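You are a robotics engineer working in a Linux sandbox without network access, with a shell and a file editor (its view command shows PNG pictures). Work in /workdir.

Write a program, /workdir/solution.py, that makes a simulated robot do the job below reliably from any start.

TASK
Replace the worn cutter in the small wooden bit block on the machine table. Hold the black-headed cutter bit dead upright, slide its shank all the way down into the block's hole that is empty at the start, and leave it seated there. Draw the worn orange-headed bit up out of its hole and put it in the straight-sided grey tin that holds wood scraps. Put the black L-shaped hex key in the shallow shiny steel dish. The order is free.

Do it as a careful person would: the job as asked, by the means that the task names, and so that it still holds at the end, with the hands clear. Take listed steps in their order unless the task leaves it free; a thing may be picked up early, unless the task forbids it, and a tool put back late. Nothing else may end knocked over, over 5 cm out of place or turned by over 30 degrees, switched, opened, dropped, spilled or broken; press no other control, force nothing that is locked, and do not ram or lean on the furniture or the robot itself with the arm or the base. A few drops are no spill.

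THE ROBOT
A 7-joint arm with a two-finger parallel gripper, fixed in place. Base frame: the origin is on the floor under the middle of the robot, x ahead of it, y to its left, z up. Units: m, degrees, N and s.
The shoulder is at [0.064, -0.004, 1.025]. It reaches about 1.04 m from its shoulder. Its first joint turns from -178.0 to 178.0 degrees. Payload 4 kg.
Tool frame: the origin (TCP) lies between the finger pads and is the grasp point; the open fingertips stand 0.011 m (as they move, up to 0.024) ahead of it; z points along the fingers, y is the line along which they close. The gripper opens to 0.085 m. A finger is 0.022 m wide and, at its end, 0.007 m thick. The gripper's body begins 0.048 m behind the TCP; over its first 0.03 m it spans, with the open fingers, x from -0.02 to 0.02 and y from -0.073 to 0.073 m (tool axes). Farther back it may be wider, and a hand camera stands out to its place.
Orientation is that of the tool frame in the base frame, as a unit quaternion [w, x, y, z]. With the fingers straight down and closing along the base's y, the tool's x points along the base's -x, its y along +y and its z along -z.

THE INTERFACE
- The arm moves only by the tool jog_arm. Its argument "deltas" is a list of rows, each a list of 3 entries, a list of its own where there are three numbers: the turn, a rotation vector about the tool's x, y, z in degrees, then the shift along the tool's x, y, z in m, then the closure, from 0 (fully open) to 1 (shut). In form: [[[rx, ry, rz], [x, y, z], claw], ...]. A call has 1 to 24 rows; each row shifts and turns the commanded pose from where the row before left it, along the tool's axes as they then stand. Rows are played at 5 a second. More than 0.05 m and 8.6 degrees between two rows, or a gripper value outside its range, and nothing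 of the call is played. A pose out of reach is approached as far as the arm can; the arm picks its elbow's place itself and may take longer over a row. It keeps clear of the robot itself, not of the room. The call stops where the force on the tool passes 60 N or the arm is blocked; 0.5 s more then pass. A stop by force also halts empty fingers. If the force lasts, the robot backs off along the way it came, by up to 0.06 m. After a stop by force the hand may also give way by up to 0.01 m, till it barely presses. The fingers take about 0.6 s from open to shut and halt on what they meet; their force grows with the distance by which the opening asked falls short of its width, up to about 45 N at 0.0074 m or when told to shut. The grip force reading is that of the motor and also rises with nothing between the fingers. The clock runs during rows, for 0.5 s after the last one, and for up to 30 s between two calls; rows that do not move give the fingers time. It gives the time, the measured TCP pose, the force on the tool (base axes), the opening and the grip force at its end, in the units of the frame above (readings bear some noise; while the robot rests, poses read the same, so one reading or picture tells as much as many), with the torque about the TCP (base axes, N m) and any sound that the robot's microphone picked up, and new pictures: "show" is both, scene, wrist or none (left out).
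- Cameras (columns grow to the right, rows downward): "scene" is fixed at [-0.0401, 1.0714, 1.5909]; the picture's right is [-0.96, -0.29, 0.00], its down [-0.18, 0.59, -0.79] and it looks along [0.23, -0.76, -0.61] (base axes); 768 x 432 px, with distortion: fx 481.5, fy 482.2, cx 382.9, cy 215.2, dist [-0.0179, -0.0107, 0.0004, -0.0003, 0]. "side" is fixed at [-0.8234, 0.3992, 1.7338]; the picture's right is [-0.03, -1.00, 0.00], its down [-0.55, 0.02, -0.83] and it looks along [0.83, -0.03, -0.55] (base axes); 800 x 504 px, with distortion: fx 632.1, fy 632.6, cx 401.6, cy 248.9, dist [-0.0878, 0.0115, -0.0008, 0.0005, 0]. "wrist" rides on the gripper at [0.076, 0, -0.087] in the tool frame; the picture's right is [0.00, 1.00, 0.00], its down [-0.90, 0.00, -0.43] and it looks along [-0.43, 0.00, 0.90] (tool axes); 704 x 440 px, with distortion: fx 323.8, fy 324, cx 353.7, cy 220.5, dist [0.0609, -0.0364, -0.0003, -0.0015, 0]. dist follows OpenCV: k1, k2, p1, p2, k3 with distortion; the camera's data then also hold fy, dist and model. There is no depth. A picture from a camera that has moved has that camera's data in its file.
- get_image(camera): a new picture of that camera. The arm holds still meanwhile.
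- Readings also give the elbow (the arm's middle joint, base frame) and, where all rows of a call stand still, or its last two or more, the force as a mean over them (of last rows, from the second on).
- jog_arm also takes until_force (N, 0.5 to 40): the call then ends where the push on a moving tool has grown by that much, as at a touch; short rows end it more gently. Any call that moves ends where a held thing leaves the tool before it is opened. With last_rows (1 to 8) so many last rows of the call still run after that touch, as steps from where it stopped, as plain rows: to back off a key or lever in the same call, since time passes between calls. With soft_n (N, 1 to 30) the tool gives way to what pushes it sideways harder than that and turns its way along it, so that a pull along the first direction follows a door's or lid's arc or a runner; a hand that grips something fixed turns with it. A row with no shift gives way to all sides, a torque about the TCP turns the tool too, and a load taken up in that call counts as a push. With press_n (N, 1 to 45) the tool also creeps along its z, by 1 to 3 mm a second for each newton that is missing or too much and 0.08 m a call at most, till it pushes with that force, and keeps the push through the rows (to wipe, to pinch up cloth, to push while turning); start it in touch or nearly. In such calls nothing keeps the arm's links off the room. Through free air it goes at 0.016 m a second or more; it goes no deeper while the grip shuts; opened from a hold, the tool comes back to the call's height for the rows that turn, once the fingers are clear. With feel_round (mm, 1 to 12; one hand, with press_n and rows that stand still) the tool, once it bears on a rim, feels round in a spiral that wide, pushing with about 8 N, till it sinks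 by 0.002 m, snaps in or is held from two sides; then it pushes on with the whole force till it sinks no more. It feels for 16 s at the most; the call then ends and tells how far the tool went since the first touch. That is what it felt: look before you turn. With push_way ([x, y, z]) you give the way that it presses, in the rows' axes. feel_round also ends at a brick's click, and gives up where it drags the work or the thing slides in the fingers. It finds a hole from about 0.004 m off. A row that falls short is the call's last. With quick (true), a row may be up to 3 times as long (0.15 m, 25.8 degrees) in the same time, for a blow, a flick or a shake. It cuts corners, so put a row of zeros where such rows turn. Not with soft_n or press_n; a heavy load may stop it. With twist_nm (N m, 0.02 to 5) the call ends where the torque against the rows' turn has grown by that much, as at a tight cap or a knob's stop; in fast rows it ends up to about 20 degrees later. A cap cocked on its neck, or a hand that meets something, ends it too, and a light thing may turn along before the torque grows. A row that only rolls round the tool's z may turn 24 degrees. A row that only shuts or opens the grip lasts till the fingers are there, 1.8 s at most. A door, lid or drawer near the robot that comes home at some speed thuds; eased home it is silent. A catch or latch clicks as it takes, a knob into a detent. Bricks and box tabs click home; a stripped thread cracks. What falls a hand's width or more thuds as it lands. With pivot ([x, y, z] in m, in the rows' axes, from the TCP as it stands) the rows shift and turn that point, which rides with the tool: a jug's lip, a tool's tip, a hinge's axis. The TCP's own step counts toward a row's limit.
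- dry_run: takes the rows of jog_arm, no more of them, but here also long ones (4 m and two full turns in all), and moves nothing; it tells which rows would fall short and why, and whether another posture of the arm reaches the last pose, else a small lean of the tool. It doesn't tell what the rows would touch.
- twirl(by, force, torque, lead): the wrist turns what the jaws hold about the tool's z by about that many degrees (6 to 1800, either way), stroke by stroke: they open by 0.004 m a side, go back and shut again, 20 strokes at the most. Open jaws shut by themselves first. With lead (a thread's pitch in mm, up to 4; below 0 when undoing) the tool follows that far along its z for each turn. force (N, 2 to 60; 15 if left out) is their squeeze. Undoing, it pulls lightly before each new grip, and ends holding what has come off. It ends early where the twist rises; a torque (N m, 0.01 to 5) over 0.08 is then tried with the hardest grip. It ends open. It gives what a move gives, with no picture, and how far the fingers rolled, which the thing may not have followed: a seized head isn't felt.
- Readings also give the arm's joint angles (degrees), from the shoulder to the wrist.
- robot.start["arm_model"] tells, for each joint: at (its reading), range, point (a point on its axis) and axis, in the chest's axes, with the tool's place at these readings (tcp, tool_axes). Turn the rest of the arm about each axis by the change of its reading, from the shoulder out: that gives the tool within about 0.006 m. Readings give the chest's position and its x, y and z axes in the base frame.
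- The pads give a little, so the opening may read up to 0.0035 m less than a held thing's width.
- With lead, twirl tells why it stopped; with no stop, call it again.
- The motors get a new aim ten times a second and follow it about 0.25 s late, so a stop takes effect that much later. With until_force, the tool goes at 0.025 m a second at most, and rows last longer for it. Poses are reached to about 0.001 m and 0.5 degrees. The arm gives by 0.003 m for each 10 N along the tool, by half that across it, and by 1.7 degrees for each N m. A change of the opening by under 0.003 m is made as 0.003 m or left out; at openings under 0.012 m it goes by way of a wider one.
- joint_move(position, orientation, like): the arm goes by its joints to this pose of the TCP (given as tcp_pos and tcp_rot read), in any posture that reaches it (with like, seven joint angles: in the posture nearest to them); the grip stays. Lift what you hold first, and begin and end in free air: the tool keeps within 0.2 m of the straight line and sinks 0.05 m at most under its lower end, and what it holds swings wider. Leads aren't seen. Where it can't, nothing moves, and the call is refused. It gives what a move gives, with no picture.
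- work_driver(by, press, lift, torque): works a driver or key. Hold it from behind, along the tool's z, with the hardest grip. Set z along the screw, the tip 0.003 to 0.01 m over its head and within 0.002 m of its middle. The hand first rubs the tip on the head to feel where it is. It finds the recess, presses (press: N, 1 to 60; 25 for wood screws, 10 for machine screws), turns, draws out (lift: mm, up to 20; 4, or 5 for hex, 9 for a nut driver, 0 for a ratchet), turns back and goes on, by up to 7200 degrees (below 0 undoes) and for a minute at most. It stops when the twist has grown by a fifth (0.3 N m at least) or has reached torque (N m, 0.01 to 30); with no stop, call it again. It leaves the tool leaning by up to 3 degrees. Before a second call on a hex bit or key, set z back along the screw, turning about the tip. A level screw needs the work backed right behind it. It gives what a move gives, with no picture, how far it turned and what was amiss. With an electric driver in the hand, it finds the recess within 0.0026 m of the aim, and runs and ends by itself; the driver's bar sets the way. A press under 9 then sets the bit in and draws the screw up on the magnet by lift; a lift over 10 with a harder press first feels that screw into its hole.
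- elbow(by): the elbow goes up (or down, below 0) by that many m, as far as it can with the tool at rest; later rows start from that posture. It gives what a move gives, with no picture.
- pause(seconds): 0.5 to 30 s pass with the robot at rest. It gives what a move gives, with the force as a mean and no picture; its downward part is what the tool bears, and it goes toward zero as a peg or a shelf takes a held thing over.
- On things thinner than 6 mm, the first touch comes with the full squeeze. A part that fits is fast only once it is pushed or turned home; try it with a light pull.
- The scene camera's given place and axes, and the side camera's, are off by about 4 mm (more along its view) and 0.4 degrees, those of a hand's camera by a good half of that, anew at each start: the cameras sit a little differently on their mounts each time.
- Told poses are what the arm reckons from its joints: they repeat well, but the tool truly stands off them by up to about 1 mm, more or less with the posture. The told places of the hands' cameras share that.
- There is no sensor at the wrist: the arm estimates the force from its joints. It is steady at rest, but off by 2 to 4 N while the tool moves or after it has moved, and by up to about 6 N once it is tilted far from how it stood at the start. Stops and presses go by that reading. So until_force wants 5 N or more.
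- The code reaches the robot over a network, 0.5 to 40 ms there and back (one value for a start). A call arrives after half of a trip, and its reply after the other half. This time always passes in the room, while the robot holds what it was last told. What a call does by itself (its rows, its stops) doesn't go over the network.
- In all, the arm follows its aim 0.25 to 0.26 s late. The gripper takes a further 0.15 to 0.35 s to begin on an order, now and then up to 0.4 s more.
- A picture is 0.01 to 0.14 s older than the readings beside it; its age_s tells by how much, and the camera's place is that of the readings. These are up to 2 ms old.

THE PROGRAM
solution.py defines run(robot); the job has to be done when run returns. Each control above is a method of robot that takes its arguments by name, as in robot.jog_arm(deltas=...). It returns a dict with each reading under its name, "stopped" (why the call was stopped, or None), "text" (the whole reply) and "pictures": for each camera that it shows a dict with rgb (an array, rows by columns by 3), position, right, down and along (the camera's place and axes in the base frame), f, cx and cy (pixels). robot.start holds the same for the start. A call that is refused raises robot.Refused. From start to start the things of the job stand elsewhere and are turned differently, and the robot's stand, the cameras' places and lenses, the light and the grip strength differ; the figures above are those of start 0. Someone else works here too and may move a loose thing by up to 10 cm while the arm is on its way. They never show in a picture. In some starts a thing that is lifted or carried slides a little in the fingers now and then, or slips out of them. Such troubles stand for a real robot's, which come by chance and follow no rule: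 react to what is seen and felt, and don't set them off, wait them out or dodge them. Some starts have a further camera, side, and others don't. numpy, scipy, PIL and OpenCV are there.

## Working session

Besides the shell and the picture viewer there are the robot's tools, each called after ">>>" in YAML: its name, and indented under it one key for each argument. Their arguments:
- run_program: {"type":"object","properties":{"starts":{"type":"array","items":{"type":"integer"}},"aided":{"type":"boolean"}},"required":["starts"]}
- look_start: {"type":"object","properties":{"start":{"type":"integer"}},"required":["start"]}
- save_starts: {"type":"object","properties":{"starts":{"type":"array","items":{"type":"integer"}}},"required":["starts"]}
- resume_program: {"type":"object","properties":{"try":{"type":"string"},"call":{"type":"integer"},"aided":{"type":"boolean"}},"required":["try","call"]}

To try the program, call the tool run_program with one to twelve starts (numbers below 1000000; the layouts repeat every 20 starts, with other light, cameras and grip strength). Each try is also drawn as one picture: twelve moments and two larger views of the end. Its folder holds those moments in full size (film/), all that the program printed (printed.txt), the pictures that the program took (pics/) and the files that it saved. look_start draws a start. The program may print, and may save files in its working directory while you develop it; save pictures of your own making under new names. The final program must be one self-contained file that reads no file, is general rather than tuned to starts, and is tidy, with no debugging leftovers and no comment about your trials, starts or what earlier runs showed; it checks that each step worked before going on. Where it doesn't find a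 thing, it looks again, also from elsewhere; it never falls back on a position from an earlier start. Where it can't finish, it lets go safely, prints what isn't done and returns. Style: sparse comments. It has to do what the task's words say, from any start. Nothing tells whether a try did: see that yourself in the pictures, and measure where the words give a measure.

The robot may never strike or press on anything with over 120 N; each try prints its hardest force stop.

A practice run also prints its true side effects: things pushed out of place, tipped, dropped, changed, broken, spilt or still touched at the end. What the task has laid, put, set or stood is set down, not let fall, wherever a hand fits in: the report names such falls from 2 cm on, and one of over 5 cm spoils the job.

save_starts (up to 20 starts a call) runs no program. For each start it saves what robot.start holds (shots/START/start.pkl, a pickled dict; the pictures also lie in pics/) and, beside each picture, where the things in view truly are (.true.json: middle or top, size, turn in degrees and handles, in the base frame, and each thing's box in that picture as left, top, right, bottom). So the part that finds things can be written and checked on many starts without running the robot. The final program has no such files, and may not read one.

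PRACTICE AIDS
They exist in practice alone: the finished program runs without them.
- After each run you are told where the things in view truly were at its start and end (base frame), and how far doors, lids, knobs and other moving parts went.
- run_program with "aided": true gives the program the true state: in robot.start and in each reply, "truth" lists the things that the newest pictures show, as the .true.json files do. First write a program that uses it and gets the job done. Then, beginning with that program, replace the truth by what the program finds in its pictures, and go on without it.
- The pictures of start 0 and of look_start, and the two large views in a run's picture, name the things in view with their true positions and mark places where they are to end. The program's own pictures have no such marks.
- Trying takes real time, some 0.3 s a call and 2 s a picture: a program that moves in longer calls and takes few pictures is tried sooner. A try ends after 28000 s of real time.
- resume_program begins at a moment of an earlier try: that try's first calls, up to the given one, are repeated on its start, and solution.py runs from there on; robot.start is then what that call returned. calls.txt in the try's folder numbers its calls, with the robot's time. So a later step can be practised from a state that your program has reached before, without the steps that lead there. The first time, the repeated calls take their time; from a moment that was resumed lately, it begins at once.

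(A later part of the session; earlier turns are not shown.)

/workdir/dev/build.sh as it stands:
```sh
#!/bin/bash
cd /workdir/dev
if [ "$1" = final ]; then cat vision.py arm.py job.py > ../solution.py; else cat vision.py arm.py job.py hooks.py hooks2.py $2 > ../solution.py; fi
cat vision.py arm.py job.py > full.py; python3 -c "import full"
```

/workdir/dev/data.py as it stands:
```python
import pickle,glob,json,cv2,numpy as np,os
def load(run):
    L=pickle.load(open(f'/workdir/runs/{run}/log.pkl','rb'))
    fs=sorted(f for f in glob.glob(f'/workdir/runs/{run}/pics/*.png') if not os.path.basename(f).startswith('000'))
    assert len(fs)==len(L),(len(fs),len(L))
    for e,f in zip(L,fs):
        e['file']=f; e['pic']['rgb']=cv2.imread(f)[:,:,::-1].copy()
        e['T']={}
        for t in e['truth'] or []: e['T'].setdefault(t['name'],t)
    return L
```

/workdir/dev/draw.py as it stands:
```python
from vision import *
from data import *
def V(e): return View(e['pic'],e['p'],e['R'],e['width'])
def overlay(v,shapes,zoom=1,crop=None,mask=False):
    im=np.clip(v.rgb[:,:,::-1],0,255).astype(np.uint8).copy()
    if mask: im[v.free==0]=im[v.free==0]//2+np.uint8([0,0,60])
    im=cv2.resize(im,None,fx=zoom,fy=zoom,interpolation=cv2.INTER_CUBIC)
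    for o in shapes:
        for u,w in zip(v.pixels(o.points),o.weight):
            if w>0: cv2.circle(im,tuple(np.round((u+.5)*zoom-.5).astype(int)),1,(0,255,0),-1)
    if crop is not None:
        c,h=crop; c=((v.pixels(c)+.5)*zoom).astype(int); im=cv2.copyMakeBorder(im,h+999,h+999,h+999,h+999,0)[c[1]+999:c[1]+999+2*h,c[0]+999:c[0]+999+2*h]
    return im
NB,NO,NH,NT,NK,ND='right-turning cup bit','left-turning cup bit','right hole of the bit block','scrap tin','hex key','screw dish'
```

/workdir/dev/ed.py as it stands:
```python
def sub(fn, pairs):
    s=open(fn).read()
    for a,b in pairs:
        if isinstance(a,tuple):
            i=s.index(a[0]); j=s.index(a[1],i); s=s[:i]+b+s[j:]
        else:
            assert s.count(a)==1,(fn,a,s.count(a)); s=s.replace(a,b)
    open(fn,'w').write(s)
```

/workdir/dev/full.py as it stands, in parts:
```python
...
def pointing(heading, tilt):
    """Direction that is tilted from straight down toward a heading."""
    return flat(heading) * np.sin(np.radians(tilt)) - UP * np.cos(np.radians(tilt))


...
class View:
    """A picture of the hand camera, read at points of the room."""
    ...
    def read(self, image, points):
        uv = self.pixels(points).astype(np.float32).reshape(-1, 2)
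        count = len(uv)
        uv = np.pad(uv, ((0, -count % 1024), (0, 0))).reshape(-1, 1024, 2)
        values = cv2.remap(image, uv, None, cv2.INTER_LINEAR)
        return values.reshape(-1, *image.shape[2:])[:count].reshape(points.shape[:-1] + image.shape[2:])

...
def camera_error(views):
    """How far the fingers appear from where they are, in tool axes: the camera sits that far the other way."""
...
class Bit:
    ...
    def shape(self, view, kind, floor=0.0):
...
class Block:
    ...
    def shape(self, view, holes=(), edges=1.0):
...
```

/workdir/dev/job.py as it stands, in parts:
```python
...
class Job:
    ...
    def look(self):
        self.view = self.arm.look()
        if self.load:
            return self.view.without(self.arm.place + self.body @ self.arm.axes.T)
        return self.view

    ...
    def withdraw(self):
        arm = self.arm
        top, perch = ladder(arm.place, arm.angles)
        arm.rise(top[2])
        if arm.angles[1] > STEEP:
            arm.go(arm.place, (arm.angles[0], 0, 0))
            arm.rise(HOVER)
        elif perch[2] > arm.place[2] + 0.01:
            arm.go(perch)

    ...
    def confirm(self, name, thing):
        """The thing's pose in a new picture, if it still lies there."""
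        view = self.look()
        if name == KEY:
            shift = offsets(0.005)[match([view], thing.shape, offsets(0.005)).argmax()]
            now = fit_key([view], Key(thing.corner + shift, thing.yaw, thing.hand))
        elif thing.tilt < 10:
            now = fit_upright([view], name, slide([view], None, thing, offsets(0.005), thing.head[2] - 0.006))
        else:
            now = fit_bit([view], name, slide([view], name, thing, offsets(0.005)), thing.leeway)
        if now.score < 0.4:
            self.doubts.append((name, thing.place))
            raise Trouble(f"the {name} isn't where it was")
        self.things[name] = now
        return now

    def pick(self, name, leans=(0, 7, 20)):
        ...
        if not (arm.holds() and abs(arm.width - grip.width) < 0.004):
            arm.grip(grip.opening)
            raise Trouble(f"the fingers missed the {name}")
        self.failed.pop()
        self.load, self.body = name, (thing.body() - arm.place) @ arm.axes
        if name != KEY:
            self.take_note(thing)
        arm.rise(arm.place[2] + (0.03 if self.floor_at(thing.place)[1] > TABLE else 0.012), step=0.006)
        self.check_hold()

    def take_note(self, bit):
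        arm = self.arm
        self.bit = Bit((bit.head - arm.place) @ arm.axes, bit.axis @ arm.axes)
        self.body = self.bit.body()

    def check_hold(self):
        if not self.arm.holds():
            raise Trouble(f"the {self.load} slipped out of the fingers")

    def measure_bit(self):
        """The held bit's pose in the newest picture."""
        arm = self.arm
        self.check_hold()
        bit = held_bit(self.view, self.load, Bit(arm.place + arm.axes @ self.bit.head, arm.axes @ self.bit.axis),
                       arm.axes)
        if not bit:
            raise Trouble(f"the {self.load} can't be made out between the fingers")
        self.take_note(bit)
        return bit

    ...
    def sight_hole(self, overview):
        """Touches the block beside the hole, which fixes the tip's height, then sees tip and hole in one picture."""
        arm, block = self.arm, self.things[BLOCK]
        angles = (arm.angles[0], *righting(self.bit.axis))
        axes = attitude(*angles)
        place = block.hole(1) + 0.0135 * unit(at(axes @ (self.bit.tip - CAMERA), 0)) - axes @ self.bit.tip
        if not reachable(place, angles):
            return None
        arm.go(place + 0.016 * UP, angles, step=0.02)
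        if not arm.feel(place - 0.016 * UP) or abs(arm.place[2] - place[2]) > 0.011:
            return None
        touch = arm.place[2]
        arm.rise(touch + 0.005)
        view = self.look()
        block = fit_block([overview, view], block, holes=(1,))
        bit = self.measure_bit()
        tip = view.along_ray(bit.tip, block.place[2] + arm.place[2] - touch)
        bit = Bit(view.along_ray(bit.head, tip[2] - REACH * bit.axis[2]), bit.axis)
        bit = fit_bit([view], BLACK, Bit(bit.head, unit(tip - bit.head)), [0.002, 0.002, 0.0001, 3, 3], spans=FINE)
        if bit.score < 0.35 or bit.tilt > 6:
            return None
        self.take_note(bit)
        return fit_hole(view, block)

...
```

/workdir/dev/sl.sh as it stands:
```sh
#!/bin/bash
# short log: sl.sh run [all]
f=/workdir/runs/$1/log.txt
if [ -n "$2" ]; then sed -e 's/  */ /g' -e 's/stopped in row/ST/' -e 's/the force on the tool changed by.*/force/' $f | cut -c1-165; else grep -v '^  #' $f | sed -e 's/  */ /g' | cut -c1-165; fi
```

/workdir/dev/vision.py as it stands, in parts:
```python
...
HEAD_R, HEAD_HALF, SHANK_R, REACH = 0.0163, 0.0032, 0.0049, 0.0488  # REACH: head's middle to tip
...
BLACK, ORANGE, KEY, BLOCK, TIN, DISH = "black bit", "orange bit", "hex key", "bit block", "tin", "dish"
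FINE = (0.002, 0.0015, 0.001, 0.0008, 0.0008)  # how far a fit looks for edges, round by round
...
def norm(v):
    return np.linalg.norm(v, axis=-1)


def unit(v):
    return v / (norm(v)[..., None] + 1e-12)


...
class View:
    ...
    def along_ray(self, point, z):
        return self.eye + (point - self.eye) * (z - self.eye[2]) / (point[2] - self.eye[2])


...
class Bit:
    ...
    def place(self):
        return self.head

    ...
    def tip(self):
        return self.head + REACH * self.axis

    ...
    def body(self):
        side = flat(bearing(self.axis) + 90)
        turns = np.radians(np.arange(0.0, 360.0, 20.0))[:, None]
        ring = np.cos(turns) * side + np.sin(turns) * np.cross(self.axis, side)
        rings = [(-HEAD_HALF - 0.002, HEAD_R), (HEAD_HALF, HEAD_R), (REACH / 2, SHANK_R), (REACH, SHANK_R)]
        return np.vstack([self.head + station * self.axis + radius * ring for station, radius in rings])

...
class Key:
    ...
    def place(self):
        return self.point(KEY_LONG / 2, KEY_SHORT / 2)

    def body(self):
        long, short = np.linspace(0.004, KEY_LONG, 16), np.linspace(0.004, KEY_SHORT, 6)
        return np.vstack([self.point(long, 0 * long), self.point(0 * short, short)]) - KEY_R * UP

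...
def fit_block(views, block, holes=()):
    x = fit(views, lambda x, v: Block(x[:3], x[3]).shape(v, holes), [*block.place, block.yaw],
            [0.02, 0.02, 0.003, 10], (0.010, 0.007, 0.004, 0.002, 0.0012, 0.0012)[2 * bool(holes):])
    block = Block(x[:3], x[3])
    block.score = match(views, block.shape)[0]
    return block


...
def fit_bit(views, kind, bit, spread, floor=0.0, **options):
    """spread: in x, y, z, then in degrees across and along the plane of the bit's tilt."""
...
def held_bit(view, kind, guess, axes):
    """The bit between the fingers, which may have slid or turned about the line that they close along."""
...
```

View /workdir/dev/m.jpg

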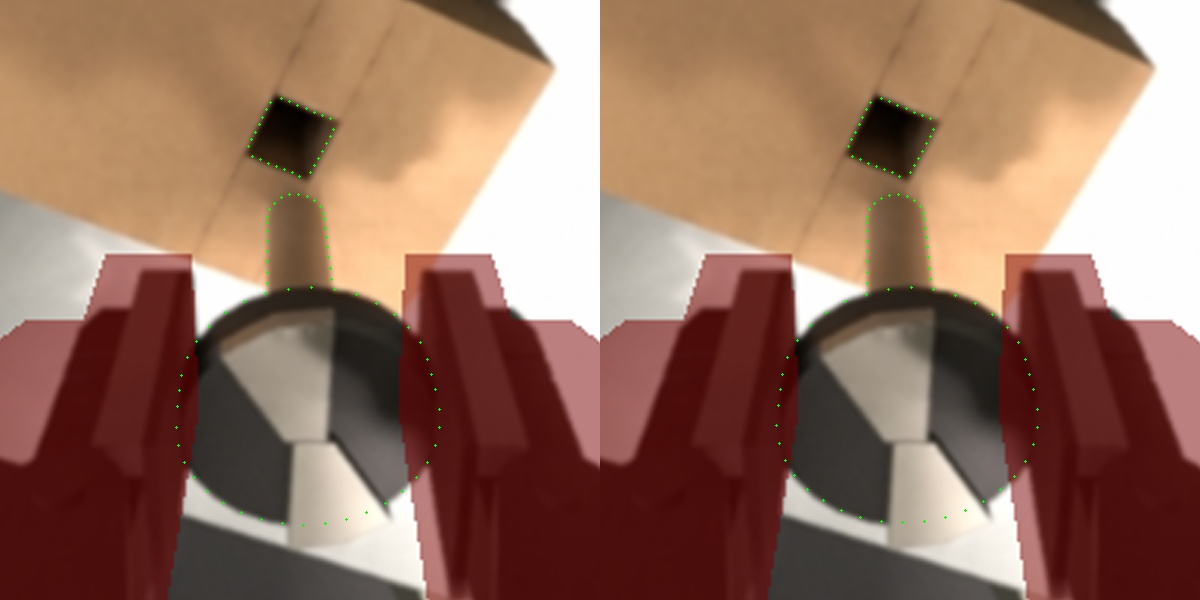

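```bash
cd /workdir/dev && python3 - <<'E'
from ed import sub
sub('job.py',[("""        bit = Bit(view.along_ray(bit.head, tip[2] - REACH * bit.axis[2]), bit.axis)
        bit = fit_bit([view], BLACK, Bit(bit.head, unit(tip - bit.head)), [0.002, 0.002, 0.0001, 3, 3], spans=FINE)
""","""        head = view.along_ray(bit.head, tip[2] - REACH * bit.axis[2])
        bit = fit_bit([self.view], BLACK, Bit(head, unit(tip - head)), [0.002, 0.002, 0.0001, 3, 3], spans=FINE)
""")])
E
./build.sh dev
```

```text
(no output)
```

>>> run_program:
  starts: [9]
  aided: true

```text
start 9: the program ran to its end; ended at 178 s after 120 calls; force stops 0; side effects: none; picture: runs/014_start9/film.png
truly, at the start (base frame, m): right-turning cup bit middle [0.204, 0.316, 0.927], turned 68.0 degrees; right hole of the bit block top [0.224, 0.441, 0.906], turned -45.0 degrees; left-turning cup bit middle [0.167, 0.497, 0.933], turned -45.0 degrees; scrap tin middle [0.001, 0.651, 0.935], turned -110.0 degrees; hex key middle [0.441, 0.323, 0.902], turned 22.0 degrees; screw dish middle [0.511, 0.132, 0.918], turned 112.0 degrees; scrap block middle [-0.011, 0.629, 0.91], turned 170.0 degrees; bit block middle [0.196, 0.469, 0.916], turned -45.0 degrees; scrap block middle [0.001, 0.651, 0.91], turned 162.0 degrees; scrap block middle [0.013, 0.672, 0.91], turned 154.0 degrees
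truly, at the end (base frame, m): right-turning cup bit middle [0.224, 0.441, 0.933], turned 67.0 degrees; right hole of the bit block top [0.224, 0.441, 0.906], turned -45.0 degrees; left-turning cup bit middle [0.001, 0.651, 0.943], turned -20.0 degrees; scrap tin middle [0.001, 0.651, 0.935], turned -110.0 degrees; hex key middle [0.52, 0.138, 0.906], turned -69.0 degrees; screw dish middle [0.511, 0.132, 0.918], turned 112.0 degrees; hinge arm middle [0.647, 0.268, 0.94], turned to -0.0 degrees (shut 0.0, open 100.0); hinge arm middle [0.588, 0.326, 0.94], turned to -0.0 degrees (shut 0.0, open 100.0); cup hinge middle [0.66, 0.28, 0.91], turned -48.0 degrees; cup hinge middle [0.601, 0.34, 0.91], turned -43.0 degrees; hinge arm middle [0.703, 0.322, 0.94], turned to -0.0 degrees (shut 0.0, open 100.0); hinge arm middle [0.644, 0.381, 0.94], turned to -0.0 degrees (shut 0.0, open 100.0); drill bit middle [0.775, -0.074, 1.119], turned to 0.0 degrees (shut 0.0, open 360.0); cup hinge middle [0.715, 0.335, 0.91], turned -45.0 degrees; cup hinge middle [0.656, 0.395, 0.91], turned -41.0 degrees; hinge tray middle [0.694, 0.374, 0.914], turned -45.0 degrees
truly, parts that move: hinge arm turns from 0 (shut) to 100 (open) degrees: -0 at the start, -0 to -0 on the way, -0 at the end; hinge arm turns from 0 (shut) to 100 (open) degrees: -0 at the start, -0 to -0 on the way, -0 at the end; hinge arm turns from 0 (shut) to 100 (open) degrees: -0 at the start, -0 to -0 on the way, -0 at the end; hinge arm turns from 0 (shut) to 100 (open) degrees: -0 at the start, -0 to -0 on the way, -0 at the end; drill head slides from 0 (shut) to 192 (open) mm: -0 at the start, -0 to -0 on the way, -0 at the end; drill bit turns from 0 (shut) to 360 (open) degrees: 0 at the start, 0 to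 0 on the way, 0 at the end; hinge arm turns from 0 (shut) to 100 (open) degrees: -0 at the start, -0 to -0 on the way, -0 at the end; air valve lever turns from 0 (shut) to 90 (open) degrees: 90 at the start, 90 to 90 on the way, 90 at the end
trouble: the hex key isn't where it was
Done: the new bit is seated, the worn bit is in the tin and the hex key is in the dish.
```

```bash
cd /workdir/dev && ./sl.sh 014_start9 all | sed -n '/seat_new_bit<g/,/seat_new_bit ()/p' | tail -32; ./sl.sh 013_start3 | grep -v '^find\|^choose' | head -70
```

```text
 #61 t88 6 [0.206 0.3167 0.9688] [70. 0.1 0.1] w 0.0328 j [ 62 11 -3 110 0 59 4] F [-0.2, 2.1, -1.6] 
pick (black bit) -> None 0.9s
 #62 t90 6 [0.2056 0.3163 1.0044] [70. 0.1 0.1] w 0.0328 j [ 62 8 -3 106 0 66 4] F [-0.3, 1.9, -0.3] 
 #63 t92 7 [0.2196 0.425 1.006 ] [70. -0. 0.2] w 0.0328 j [66 22 -5 87 2 71 -1] F [0.1, 0.4, -0.8] 
 #64 look[17] look<aim<g<seat_new_bit<g
 truth right-turning cup bit [0.218, 0.424, 0.976] 67.0 1
measure_bit () -> Bit[0.2203 0.4239 0.9966] h136 t1.6 s0.73 1.3s
 in tool [-0.8 1. 9.4] [-0.7 -1.3] tip [-0.2 -0.1 58.1]
find (bit block) -> Block[0.1973 0.4701 0.9302] y-45.1 s0.85 0.0s
 #65 t94 2 [0.221 0.4302 1.0044] [70.1 -0.6 -1.1] w 0.0328 j [67 23 -4 85 3 72 -2] F [0.6, 1.2, 0.3] 
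 #66 t97 17F [0.2209 0.4302 0.9888] [70.1 -0.6 -1.1] w 0.0328 j [67 24 -5 87 3 70 -2] F [-1.0, 1.7, 2.4] ST 11: force
 #67 t98 2 [0.2208 0.4302 0.9936] [70.1 -0.6 -1.1] w 0.0328 j [67 24 -5 86 3 71 -2] F [-0.8, 2.8, -1.8] 
 #68 look[18] look<sight_hole<g<aim<g<seat_new_bit<g
 truth right-turning cup bit [0.22, 0.428, 0.964] 67.0 1
measure_bit () -> Bit[0.2217 0.4291 0.9849] h63 t0.1 s0.67 1.3s
 in tool [-0.7 1.1 8.7] [-0.7 -1.1] tip [-0. 0.2 57.5]
sight_hole (.) -> [0.2257 0.4416 0.9304] 1.4s
 in tool [-1.3 1. 9.6] [-0.8 -1. ] tip [-0.6 0.2 58.4]
aim () -> [0.2257 0.4416 0.9304] 3.0s
 #69 t101 5 [0.225 0.4433 0.9975] [70.1 -0.6 -1.1] w 0.0328 j [67 25 -5 83 3 72 -2] F [-0.9, 0.7, -1.8] 
 #70 t102 3F [0.2247 0.4424 0.9946] [70.1 -1.1 -1.2] w 0.0328 j [67 26 -5 83 3 72 -2] F [-0.1, 0.9, 0.5] 
 tip-hole [-0.3 -1.2 5.8]
 #71 t103 3F [0.2249 0.4439 0.9912] [70.1 -1.1 -1.2] w 0.0328 j [67 26 -5 83 3 72 -3] F [0.3, 1.7, 0.3] 
 tip-hole [-0.1 0.3 2.4]
 #72 t105 7F [0.225 0.4442 0.98 ] [70.1 -1.1 -1.2] w 0.0328 j [67 26 -5 85 4 70 -3] F [0.0, 1.9, 1.3] 
 tip-hole [ 0. 0.6 -8.8]
 #73 t108 12F [0.2251 0.4433 0.9629] [70.1 -1.1 -1.2] w 0.0328 j [67 27 -5 87 4 67 -3] F [-1.2, 1.7, 1.0] ST 12: force
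 tip-hole [ 0.1 -0.3 -25.9]
push_in ([0.2257 0.4416 0.9304]) -> True 0.0s
 #74 t109 1 [0.2251 0.4433 0.9629] [70.1 -1.1 -1.2] w 0.0439 j [67 27 -5 87 4 67 -3] F [-1.0, 2.0, 0.8] 
 #75 t111 8 [0.2251 0.4428 1.0036] [70.1 -1.1 -1.2] w 0.0439 j [67 25 -5 82 4 74 -3] F [0.8, 2.4, 0.3] 
seat_new_bit () -> None 3.9s
worn_bit_done () -> False 0.1s
confirm (orange bit) -> Bit[0.3667 0.2909 0.9553] h150 t0.0 s0.67 0.0s
pick (orange bit) -> None 0.7s
plan_into (Round[0.4336 0.5583 0.9699] s0.73) -> ([0.4325 0.5564 0. ],(60,11.8663,0),0.9735,0.9612) 1.5s
 truth left-turning cup bit [0.434, 0.557, 1.009] -70.0 0
set_down (0.9735) -> None 0.0s
stow (tin) -> None 1.6s
 truth left-turning cup bit [0.433, 0.558, 0.943] -70.0 0
worn_bit_done () -> True 0.1s
new_bit_done () -> False 0.1s
confirm (black bit) -> Bit[0.3609 0.1162 0.9484] h-42 t0.0 s0.72 0.0s
pick (black bit) -> None 0.7s
TROUBLE in aim stopped in row 6: the held thing left the tool; the commanded pose is now the measured one
 truth right-turning cup bit [0.361, 0.156, 0.927] 171.0 180
new_bit_done () -> False 0.1s
TROUBLE in confirm the black bit isn't where it was
new_bit_done () -> False 0.1s
confirm (black bit) -> Bit[0.3623 0.1566 0.9047] h-168 t179.8 s0.75 0.0s
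pick (black bit) -> None 8.2s
TROUBLE in put_aside stopped in row 7: the held thing left the tool; the commanded pose is now the measured one
 truth right-turning cup bit [0.439, 0.105, 0.911] 65.0 76
new_bit_done () -> False 0.1s
confirm (black bit) -> Bit[0.4142 0.108 0.9164] h-2 t76.3 s0.65 0.0s
pick (black bit) -> None 7.2s
 truth right-turning cup bit [0.409, 0.097, 0.972] -38.0 2
measure_bit () -> Bit[0.4091 0.099 0.9964] h-154 t2.0 s0.66 1.2s
 in tool [-1.7 -0. 11.4] [76.2 -1.8] tip [-49. -1.5 23.1]
 truth right-turning cup bit [0.362, 0.225, 0.964] -38.0 0
measure_bit () -> Bit[0.3612 0.2266 0.9872] h15 t2.5 s0.47 1.2s
 in tool [-2.4 0.3 12.6] [76.2 0.6] tip [-49.8 0.8 24.2]
sight_hole (.) -> None 1.2s
 in tool [-2.4 0.3 12.6] [76.2 0.6] tip [-49.8 0.8 24.2]
 truth right-turning cup bit [0.406, 0.098, 0.975] -37.0 2
measure_bit () -> Bit[0.406 0.1003 0.998 ] h-160 t2.1 s0.70 1.1s
 in tool [-2.8 0.1 12.4] [76.3 -1.6] tip [-50.2 -1.3 24. ]
 truth right-turning cup bit [0.363, 0.223, 0.964] -37.0 2
measure_bit () -> Bit[0.3626 0.2219 0.9908] h-43 t5.6 s0.51 1.2s
 in tool [-5.4 0.4 10.2] [81.3 0.7] tip [-53.6 1.1 17.5]
sight_hole (.) -> None 1.3s
 in tool [-5.4 0.4 10.2] [81.3 0.7] tip [-53.6 1.1 17.5]
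 truth right-turning cup bit [0.404, 0.103, 0.969] -36.0 8
measure_bit () -> Bit[0.4044 0.102 0.9925] h115 t7.5 s0.74 1.2s
 in tool [-10.7 0. 14.2] [73.9 -0.2] tip [-57.6 -0.2 27.7]
 truth right-turning cup bit [0.361, 0.224, 0.964] -36.0 0
measure_bit () -> Bit[0.3612 0.2245 0.9898] h-53 t7.5 s0.54 1.1s
 in tool [-8.4 0.4 11.9] [81.2 2.3] tip [-56.6 2.4 19.3]
sight_hole (.) -> None 1.2s
 in tool [-8.4 0.4 11.9] [81.2 2.3] tip [-56.6 2.4 19.3]
 truth right-turning cup bit [0.405, 0.103, 0.973] -37.0 8
measure_bit () -> Bit[0.4062 0.1018 0.9963] h129 t8.0 s0.75 1.2s
 in tool [-10.6 -0. 14.4] [73.9 -0.2] tip [-57.5 -0.1 27.9]
 truth right-turning cup bit [0.362, 0.224, 0.964] -36.0 0
measure_bit () -> Bit[0.3617 0.2237 0.9902] h-97 t5.0 s0.54 1.1s
 in tool [-8.4 -0. 12.2] [78.8 -2.4] tip [-56.3 -2.1 21.7]
sight_hole (.) -> None 1.2s
 in tool [-8.4 -0. 12.2] [78.8 -2.4] tip [-56.3 -2.1 21.7]
TROUBLE in aim the black bit can't be lined up with the hole
set_down (0.9286) -> None 0.0s
put_aside () -> None 0.2s
 truth right-turning cup bit [0.378, -0.102, 0.911] -124.0 76
new_bit_done () -> False 0.1s
confirm (black bit) -> Bit[ 0.3993 -0.108 0.9161] h165 t76.3 s0.83 0.0s
pick (black bit) -> None 7.0s
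TROUBLE in aim stopped in row 9: the held thing left the tool; the commanded pose is now the measured one
 truth right-turning cup bit [0.409, -0.044, 0.911] -74.0 76
 truth hex key [0.446, 0.036, 0.902] -119.0 0
new_bit_done () -> False 0.1s
confirm (black bit) -> Bit[ 0.4286 -0.0314 0.9167] h-149 t76.0 s0.84 0.1s
pick (black bit) -> None 5.3s
 truth right-turning cup bit [0.41, 0.098, 0.974] -31.0 1
```

```bash
cd /workdir/dev && cat > t13.py <<'E'
import sys,re
from full import *
from data import *
from draw import overlay,NB,NH
ims=[]
for run in sys.argv[1:]:
    run,ids=run.split(':')
    L=load(run)
    err=camera_error([View(e['pic'],e['p'],e['R'],e['width']) for e in L[:9]])
    log=open(f'/workdir/runs/{run}/log.txt').read()
    for i in map(int,ids.split(',')):
        e=L[i]; view=View(e['pic'],e['p'],e['R'],e['width'],err)
        s=log[log.index(f'look[{i}]'):]
        m=re.search(r'measure_bit \(\) -> Bit\[(.*?)\] h(\S+) t(\S+) s(\S+)',s)
        bit=Bit(np.array(m[1].split(),float),pointing(float(m[2]),float(m[3])))
        print(i,e['tag'][:20],m[0],e['T'][NB])
        ims.append(overlay(view,[bit.shape(view,BLACK)],2,(bit.head/2+bit.tip/2,220)))
while len(ims)%3: ims.append(ims[0]*0)
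cv2.imwrite('m.jpg',np.vstack([np.hstack(ims[i:i+3]) for i in range(0,len(ims),3)]))
E
grep -n 'look.*\(aim\|sight\)' ../runs/013_start3/log.txt | head -8; python3 t13.py 013_start3:$(grep 'look.*\(aim\|sight\)' ../runs/013_start3/log.txt | head -6 | sed 's/.*look\[\([0-9]*\)\].*/\1/' | paste -sd,)
```

```text
163:  #113 look[29] look<aim<g<seat_new_bit<g
171:  #117 look[30] look<sight_hole<g<aim<g<seat_new_bit<g
181:  #122 look[31] look<aim<g<seat_new_bit<g
189:  #126 look[32] look<sight_hole<g<aim<g<seat_new_bit<g
199:  #131 look[33] look<aim<g<seat_new_bit<g
207:  #135 look[34] look<sight_hole<g<aim<g<seat_new_bit<g
217:  #140 look[35] look<aim<g<seat_new_bit<g
225:  #144 look[36] look<sight_hole<g<aim<g<seat_new_bit<g
29 look<aim<g<seat_new_ measure_bit () -> Bit[0.4091 0.099  0.9964] h-154 t2.0 s0.66 {'name': 'right-turning cup bit', 'centre': [0.409, 0.097, 0.972], 'size': [0.033, 0.033, 0.054], 'yaw': -38.0, 'tilt': 2, 'foot_top_z': [0.944, 1.0]}
30 look<sight_hole<g<ai measure_bit () -> Bit[0.3612 0.2266 0.9872] h15 t2.5 s0.47 {'name': 'right-turning cup bit', 'centre': [0.362, 0.225, 0.964], 'size': [0.033, 0.033, 0.054], 'yaw': -38.0, 'tilt': 0, 'foot_top_z': [0.937, 0.991]}
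31 look<aim<g<seat_new_ measure_bit () -> Bit[0.406  0.1003 0.998 ] h-160 t2.1 s0.70 {'name': 'right-turning cup bit', 'centre': [0.406, 0.098, 0.975], 'size': [0.033, 0.033, 0.054], 'yaw': -37.0, 'tilt': 2, 'foot_top_z': [0.947, 1.003]}
32 look<sight_hole<g<ai measure_bit () -> Bit[0.3626 0.2219 0.9908] h-43 t5.6 s0.51 {'name': 'right-turning cup bit', 'centre': [0.363, 0.223, 0.964], 'size': [0.033, 0.033, 0.054], 'yaw': -37.0, 'tilt': 2, 'foot_top_z': [0.936, 0.992]}
33 look<aim<g<seat_new_ measure_bit () -> Bit[0.4044 0.102  0.9925] h115 t7.5 s0.74 {'name': 'right-turning cup bit', 'centre': [0.404, 0.103, 0.969], 'size': [0.033, 0.033, 0.054], 'yaw': -36.0, 'tilt': 8, 'foot_top_z': [0.94, 0.999]}
34 look<sight_hole<g<ai measure_bit () -> Bit[0.3612 0.2245 0.9898] h-53 t7.5 s0.54 {'name': 'right-turning cup bit', 'centre': [0.361, 0.224, 0.964], 'size': [0.033, 0.033, 0.054], 'yaw': -36.0, 'tilt': 0, 'foot_top_z': [0.937, 0.991]}
```

View /workdir/dev/m.jpg

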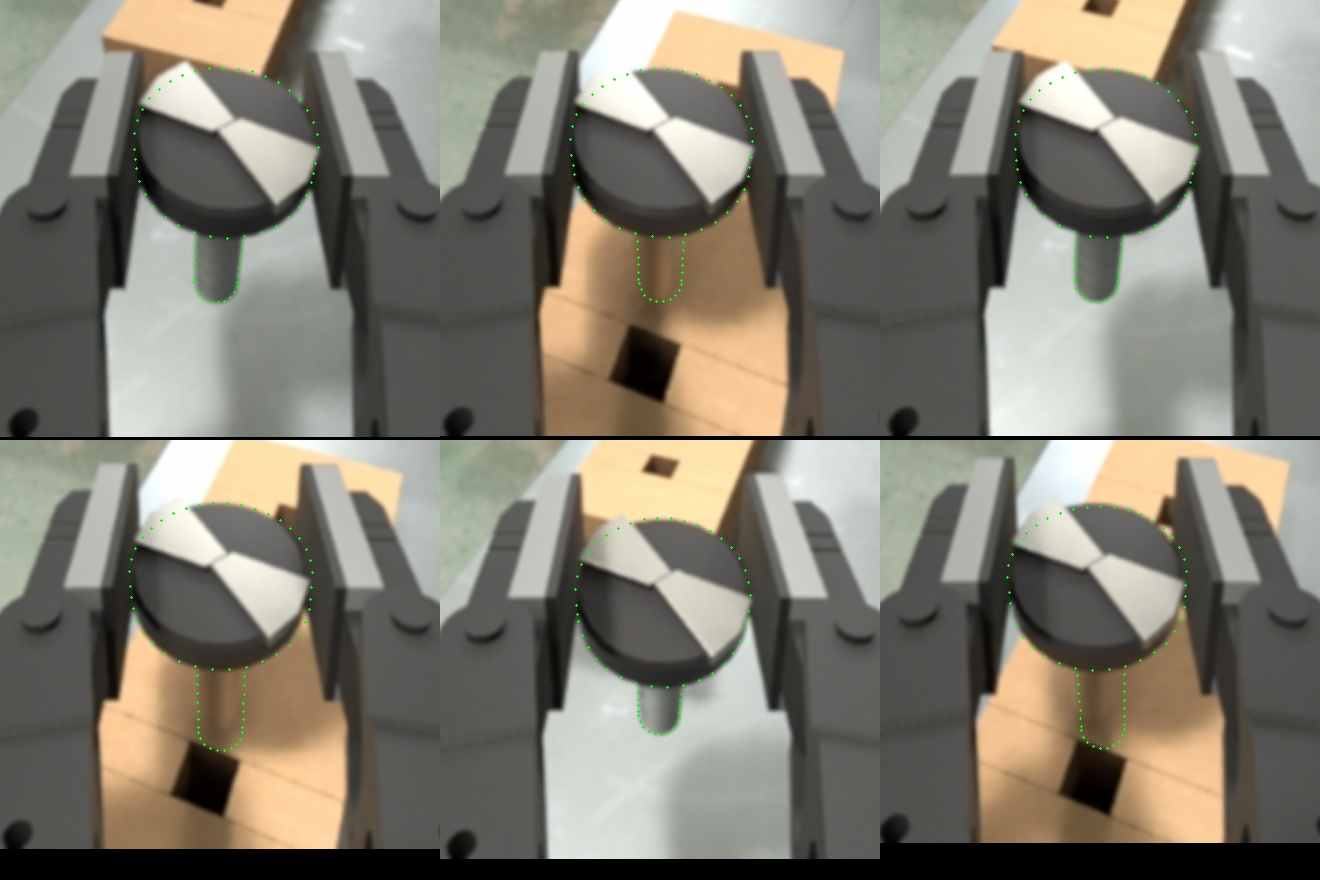

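```bash
cd /workdir/dev && python3 - <<'E'
from ed import sub
sub('job.py',[(("        view = self.look()\n        block = fit_block([overview","        self.take_note(bit)\n        return fit_hole"),
"""        view = self.look()
        block = fit_block([overview, view], block, holes=(1,))
        earlier, bit = self.bit_pose(), self.measure_bit()
        if bit.score < earlier.score - 0.08:  # the shank mirrors the wood and may hardly show
            if norm(view.along_ray(bit.head, earlier.head[2]) - earlier.head) > 0.001:
                return None
            bit = earlier
        tip = view.along_ray(bit.tip, block.place[2] + arm.place[2] - touch)
        head = view.along_ray(bit.head, tip[2] - REACH * bit.axis[2])
        bit = Bit(head, unit(tip - head))
        if bit.tilt > 6:
            return None
"""),
("""        self.bit = Bit((bit.head - arm.place) @ arm.axes, bit.axis @ arm.axes)
        self.body = self.bit.body()
""","""        self.bit = Bit((bit.head - arm.place) @ arm.axes, bit.axis @ arm.axes, bit.score)
        self.body = self.bit.body()

    def bit_pose(self):
        arm = self.arm
        return Bit(arm.place + arm.axes @ self.bit.head, arm.axes @ self.bit.axis, self.bit.score)
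"""),
("""        arm = self.arm
        self.check_hold()
        bit = held_bit(self.view, self.load, Bit(arm.place + arm.axes @ self.bit.head, arm.axes @ self.bit.axis),
                       arm.axes)
""","""        self.check_hold()
        bit = held_bit(self.view, self.load, self.bit_pose(), self.arm.axes)
"""),
("Bit(arm.place + arm.axes @ self.bit.head, arm.axes @ self.bit.axis)\n        self.load = None","self.bit_pose()\n        self.load = None")])
E
./build.sh dev; ./sl.sh 013_start12 | grep -v '^choose\|done\|in tool\|find (bit' | tail -n +8 | head -70
```

```text
find (orange bit) -> Bit[0.2432 0.5619 0.9552] h98 t0.0 s0.65 0.1s
confirm (orange bit) -> Bit[0.2432 0.5621 0.9558] h-148 t0.0 s0.73 0.0s
pick (orange bit) -> None 0.6s
plan_into (Round[0.0945 0.6873 0.9704] s0.71) -> ([0.0947 0.6863 0. ],(90,12.1481,0),0.9742,0.9612) 1.3s
 truth left-turning cup bit [0.096, 0.687, 1.009] -29.0 0
find (tin) -> Round[0.0948 0.6877 0.9713] s0.49 0.0s
set_down (0.9742) -> None 0.0s
stow (tin) -> None 1.4s
 truth left-turning cup bit [0.095, 0.688, 0.943] -30.0 0
find (tin) -> Round[0.0942 0.6868 0.9697] s0.75 0.0s
find (black bit) -> Bit[0.4521 0.5282 0.9492] h54 t0.0 s0.69 0.1s
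confirm (black bit) -> Bit[0.4522 0.5284 0.9497] h1 t0.0 s0.73 0.0s
pick (black bit) -> None 0.5s
 truth right-turning cup bit [0.292, 0.488, 0.976] 49.0 0
measure_bit () -> Bit[0.2914 0.4878 0.9977] h74 t0.6 s0.66 1.2s
 truth right-turning cup bit [0.295, 0.494, 0.964] 50.0 0
measure_bit () -> Bit[0.294 0.4935 0.9865] h164 t0.1 s0.64 1.2s
sight_hole (.) -> None 1.3s
 truth right-turning cup bit [0.292, 0.488, 0.976] 50.0 0
measure_bit () -> Bit[0.2913 0.4866 0.995 ] h68 t1.4 s0.67 1.2s
 truth right-turning cup bit [0.295, 0.494, 0.965] 49.0 2
measure_bit () -> Bit[0.2943 0.4927 0.9779] h72 t21.4 s0.60 1.2s
sight_hole (.) -> None 1.2s
 truth right-turning cup bit [0.312, 0.486, 0.984] 106.0 21
measure_bit () -> Bit[0.3064 0.4911 1.005 ] h-52 t20.7 s0.75 1.2s
 truth right-turning cup bit [0.32, 0.46, 0.976] 52.0 0
measure_bit () -> Bit[0.32 0.4604 0.999 ] h-71 t0.3 s0.69 1.2s
TROUBLE in aim the black bit can't be lined up with the hole
set_down (0.9585) -> None 0.0s
put_aside () -> None 0.2s
 truth right-turning cup bit [0.392, 0.42, 0.927] 42.0 0
find (black bit) -> Bit[0.3916 0.4199 0.9492] h-126 t0.0 s0.83 0.1s
confirm (black bit) -> Bit[0.3915 0.4202 0.9495] h-11 t0.0 s0.76 0.0s
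pick (black bit) -> None 0.6s
TROUBLE in aim stopped in row 6: the held thing left the tool; the commanded pose is now the measured one
find (black bit) -> Bit[0.3924 0.4193 0.9492] h88 t0.0 s0.76 0.1s
confirm (black bit) -> Bit[0.3923 0.4192 0.9497] h-12 t0.0 s0.73 0.0s
pick (black bit) -> None 0.6s
TROUBLE in aim stopped in row 7: the held thing left the tool; the commanded pose is now the measured one
 truth right-turning cup bit [0.324, 0.466, 0.925] 53.0 34
find (black bit) -> Bit[0.3128 0.4837 0.9807] h-35 t0.0 s0.60 0.1s
TROUBLE in confirm the black bit isn't where it was
find (black bit) -> None 2.9s
find (black bit) -> None 5.0s
find (black bit) -> None 4.6s
find (black bit) -> None 4.3s
 refused it found no way there; nothing moved
find (black bit) -> Bit[0.7641 0.5378 0.9163] h2 t124.8 s0.55 12.5s
 refused it found no way there; nothing moved
find (black bit) -> Bit[-0.2501 0.6259 0.9163] h143 t122.5 s0.47 10.6s
 refused it found no way there; nothing moved
find (black bit) -> None 1.8s
 refused it found no way there; nothing moved
find (black bit) -> None 4.4s
 refused it found no way there; nothing moved
find (black bit) -> None 4.3s
 refused it found no way there; nothing moved
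find (black bit) -> None 4.2s
TROUBLE in pick the black bit is nowhere to be seen
 refused it found no way there; nothing moved
find (black bit) -> None 1.9s
 refused it found no way there; nothing moved
find (black bit) -> None 4.7s
 refused it found no way there; nothing moved
find (black bit) -> None 4.4s
 refused it found no way there; nothing moved
find (black bit) -> None 3.7s
 refused it found no way there; nothing moved
find (black bit) -> Bit[-0.1152 0.7247 0.9162] h-120 t75.9 s0.51 12.3s
find (black bit) -> Bit[-0.2672 0.844 0.9162] h140 t76.1 s0.45 2.5s
```

```bash
cd /workdir/dev && grep -n -B6 -A10 'tilt\|0.466, 0.925' ../runs/013_start12/log.txt | sed 's/  */ /g' | cut -c1-150 | head -24; cat > t14.py <<'E'
import sys
from full import *
from data import *
from draw import overlay,NB
run,ids=sys.argv[1].split(':'); L=load(run); ims=[]
for i in map(int,ids.split(',')):
    e=L[i]; v=View(e['pic'],e['p'],e['R'],e['width'])
    t=e['T'].get(sys.argv[2] if len(sys.argv)>2 else NB); print(i,e['tag'][:30],t)
    if t: ims.append(overlay(v,[],3,(np.array(t['centre']),220)))
while len(ims)%3: ims.append(ims[0]*0)
cv2.imwrite('m.jpg',np.vstack([np.hstack(ims[i:i+3]) for i in range(0,len(ims),3)]))
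E
python3 t14.py 013_start12:29,30,31,32,33,34
```

```text
188- #119 t179 8 [0.2927 0.4884 1.0087] [64.5 -0.1 -0.4] w 0.0 j [73 34 15 67 -8 80 6] F [-0.1, 0.2, -1.1] stopped in row 7: the held thing left the t
189-TROUBLE in aim stopped in row 7: the held thing left the tool; the commanded pose is now the measured one
190- #120 t181 1 [0.293 0.4884 1.0086] [64.5 -0.1 -0.4] w 0.0109 j [72 34 15 67 -8 80 6] F [0.0, 0.0, -1.0] 
191- #121 t182 5 [0.2927 0.4883 1.0807] [64.5 -0.1 -0.4] w 0.0109 j [72 33 14 56 -7 92 5] F [1.5, 1.0, 0.4] 
192- #122 t184 J [0.2585 0.5005 1.0793] [68.5 11.9 -0.2] w 0.0109 j [68 23 -1 73 0 72 0] F [1.2, -0.7, -0.9] 
193- #123 look[29] look<look_around<locate<new_bit_done<g
194: truth right-turning cup bit [0.324, 0.466, 0.925] 53.0 34
195-find (bit block) -> Block[0.272 0.5347 0.9323] y-44.6 s0.67 0.1s
196-new_bit_done () -> False 0.1s
197- #124 t185 J [0.2774 0.455 1.0787] [64.7 12.1 0.1] w 0.0109 j [ 57 18 -10 80 4 70 -2] F [-0.2, 0.0, -2.1] 
198- #125 look[30] look<look_around<locate<pick<g<seat_new_bit<g
199-find (black bit) -> Bit[0.3128 0.4837 0.9807] h-35 t0.0 s0.60 0.1s
200-choose (60,0,0) -> 6 0.4s
201- #126 t188 1 [0.2774 0.4553 1.079 ] [64.7 12.1 0.1] w 0.0847 j [ 58 18 -10 80 4 70 -2] F [-0.5, 0.5, -2.6] 
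202- #127 t190 J [0.3128 0.4843 1.0796] [60.3 -0.2 -0. ] w 0.0847 j [ 70 34 18 54 -10 93 4] F [0.6, -0.3, 0.8] 
203- #128 t191 5 [0.3124 0.4835 1.0252] [59.6 0.2 0.1] w 0.0847 j [71 34 17 64 -9 83 4] F [0.4, 0.4, -0.8] 
204- #129 look[31] look<confirm<g<pick<g<seat_new_bit<g
29 look<look_around<locate<new_bi {'name': 'right-turning cup bit', 'centre': [0.324, 0.466, 0.925], 'size': [0.033, 0.033, 0.054], 'yaw': 53.0, 'tilt': 34, 'foot_top_z': [0.892, 0.959]}
30 look<look_around<locate<pick<g {'name': 'right-turning cup bit', 'centre': [0.324, 0.466, 0.925], 'size': [0.033, 0.033, 0.054], 'yaw': 53.0, 'tilt': 34, 'foot_top_z': [0.892, 0.959]}
31 look<confirm<g<pick<g<seat_new {'name': 'right-turning cup bit', 'centre': [0.324, 0.466, 0.925], 'size': [0.033, 0.033, 0.054], 'yaw': 53.0, 'tilt': 34, 'foot_top_z': [0.892, 0.959]}
32 look<look_around<locate<new_bi {'name': 'right-turning cup bit', 'centre': [0.324, 0.466, 0.925], 'size': [0.033, 0.033, 0.054], 'yaw': 53.0, 'tilt': 34, 'foot_top_z': [0.892, 0.959]}
33 look<look_around<locate<pick<g {'name': 'right-turning cup bit', 'centre': [0.324, 0.466, 0.925], 'size': [0.033, 0.033, 0.054], 'yaw': 53.0, 'tilt': 34, 'foot_top_z': [0.892, 0.959]}
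34 look<look_around<locate<pick<g {'name': 'right-turning cup bit', 'centre': [0.324, 0.466, 0.925], 'size': [0.033, 0.033, 0.054], 'yaw': 53.0, 'tilt': 34, 'foot_top_z': [0.892, 0.959]}
```

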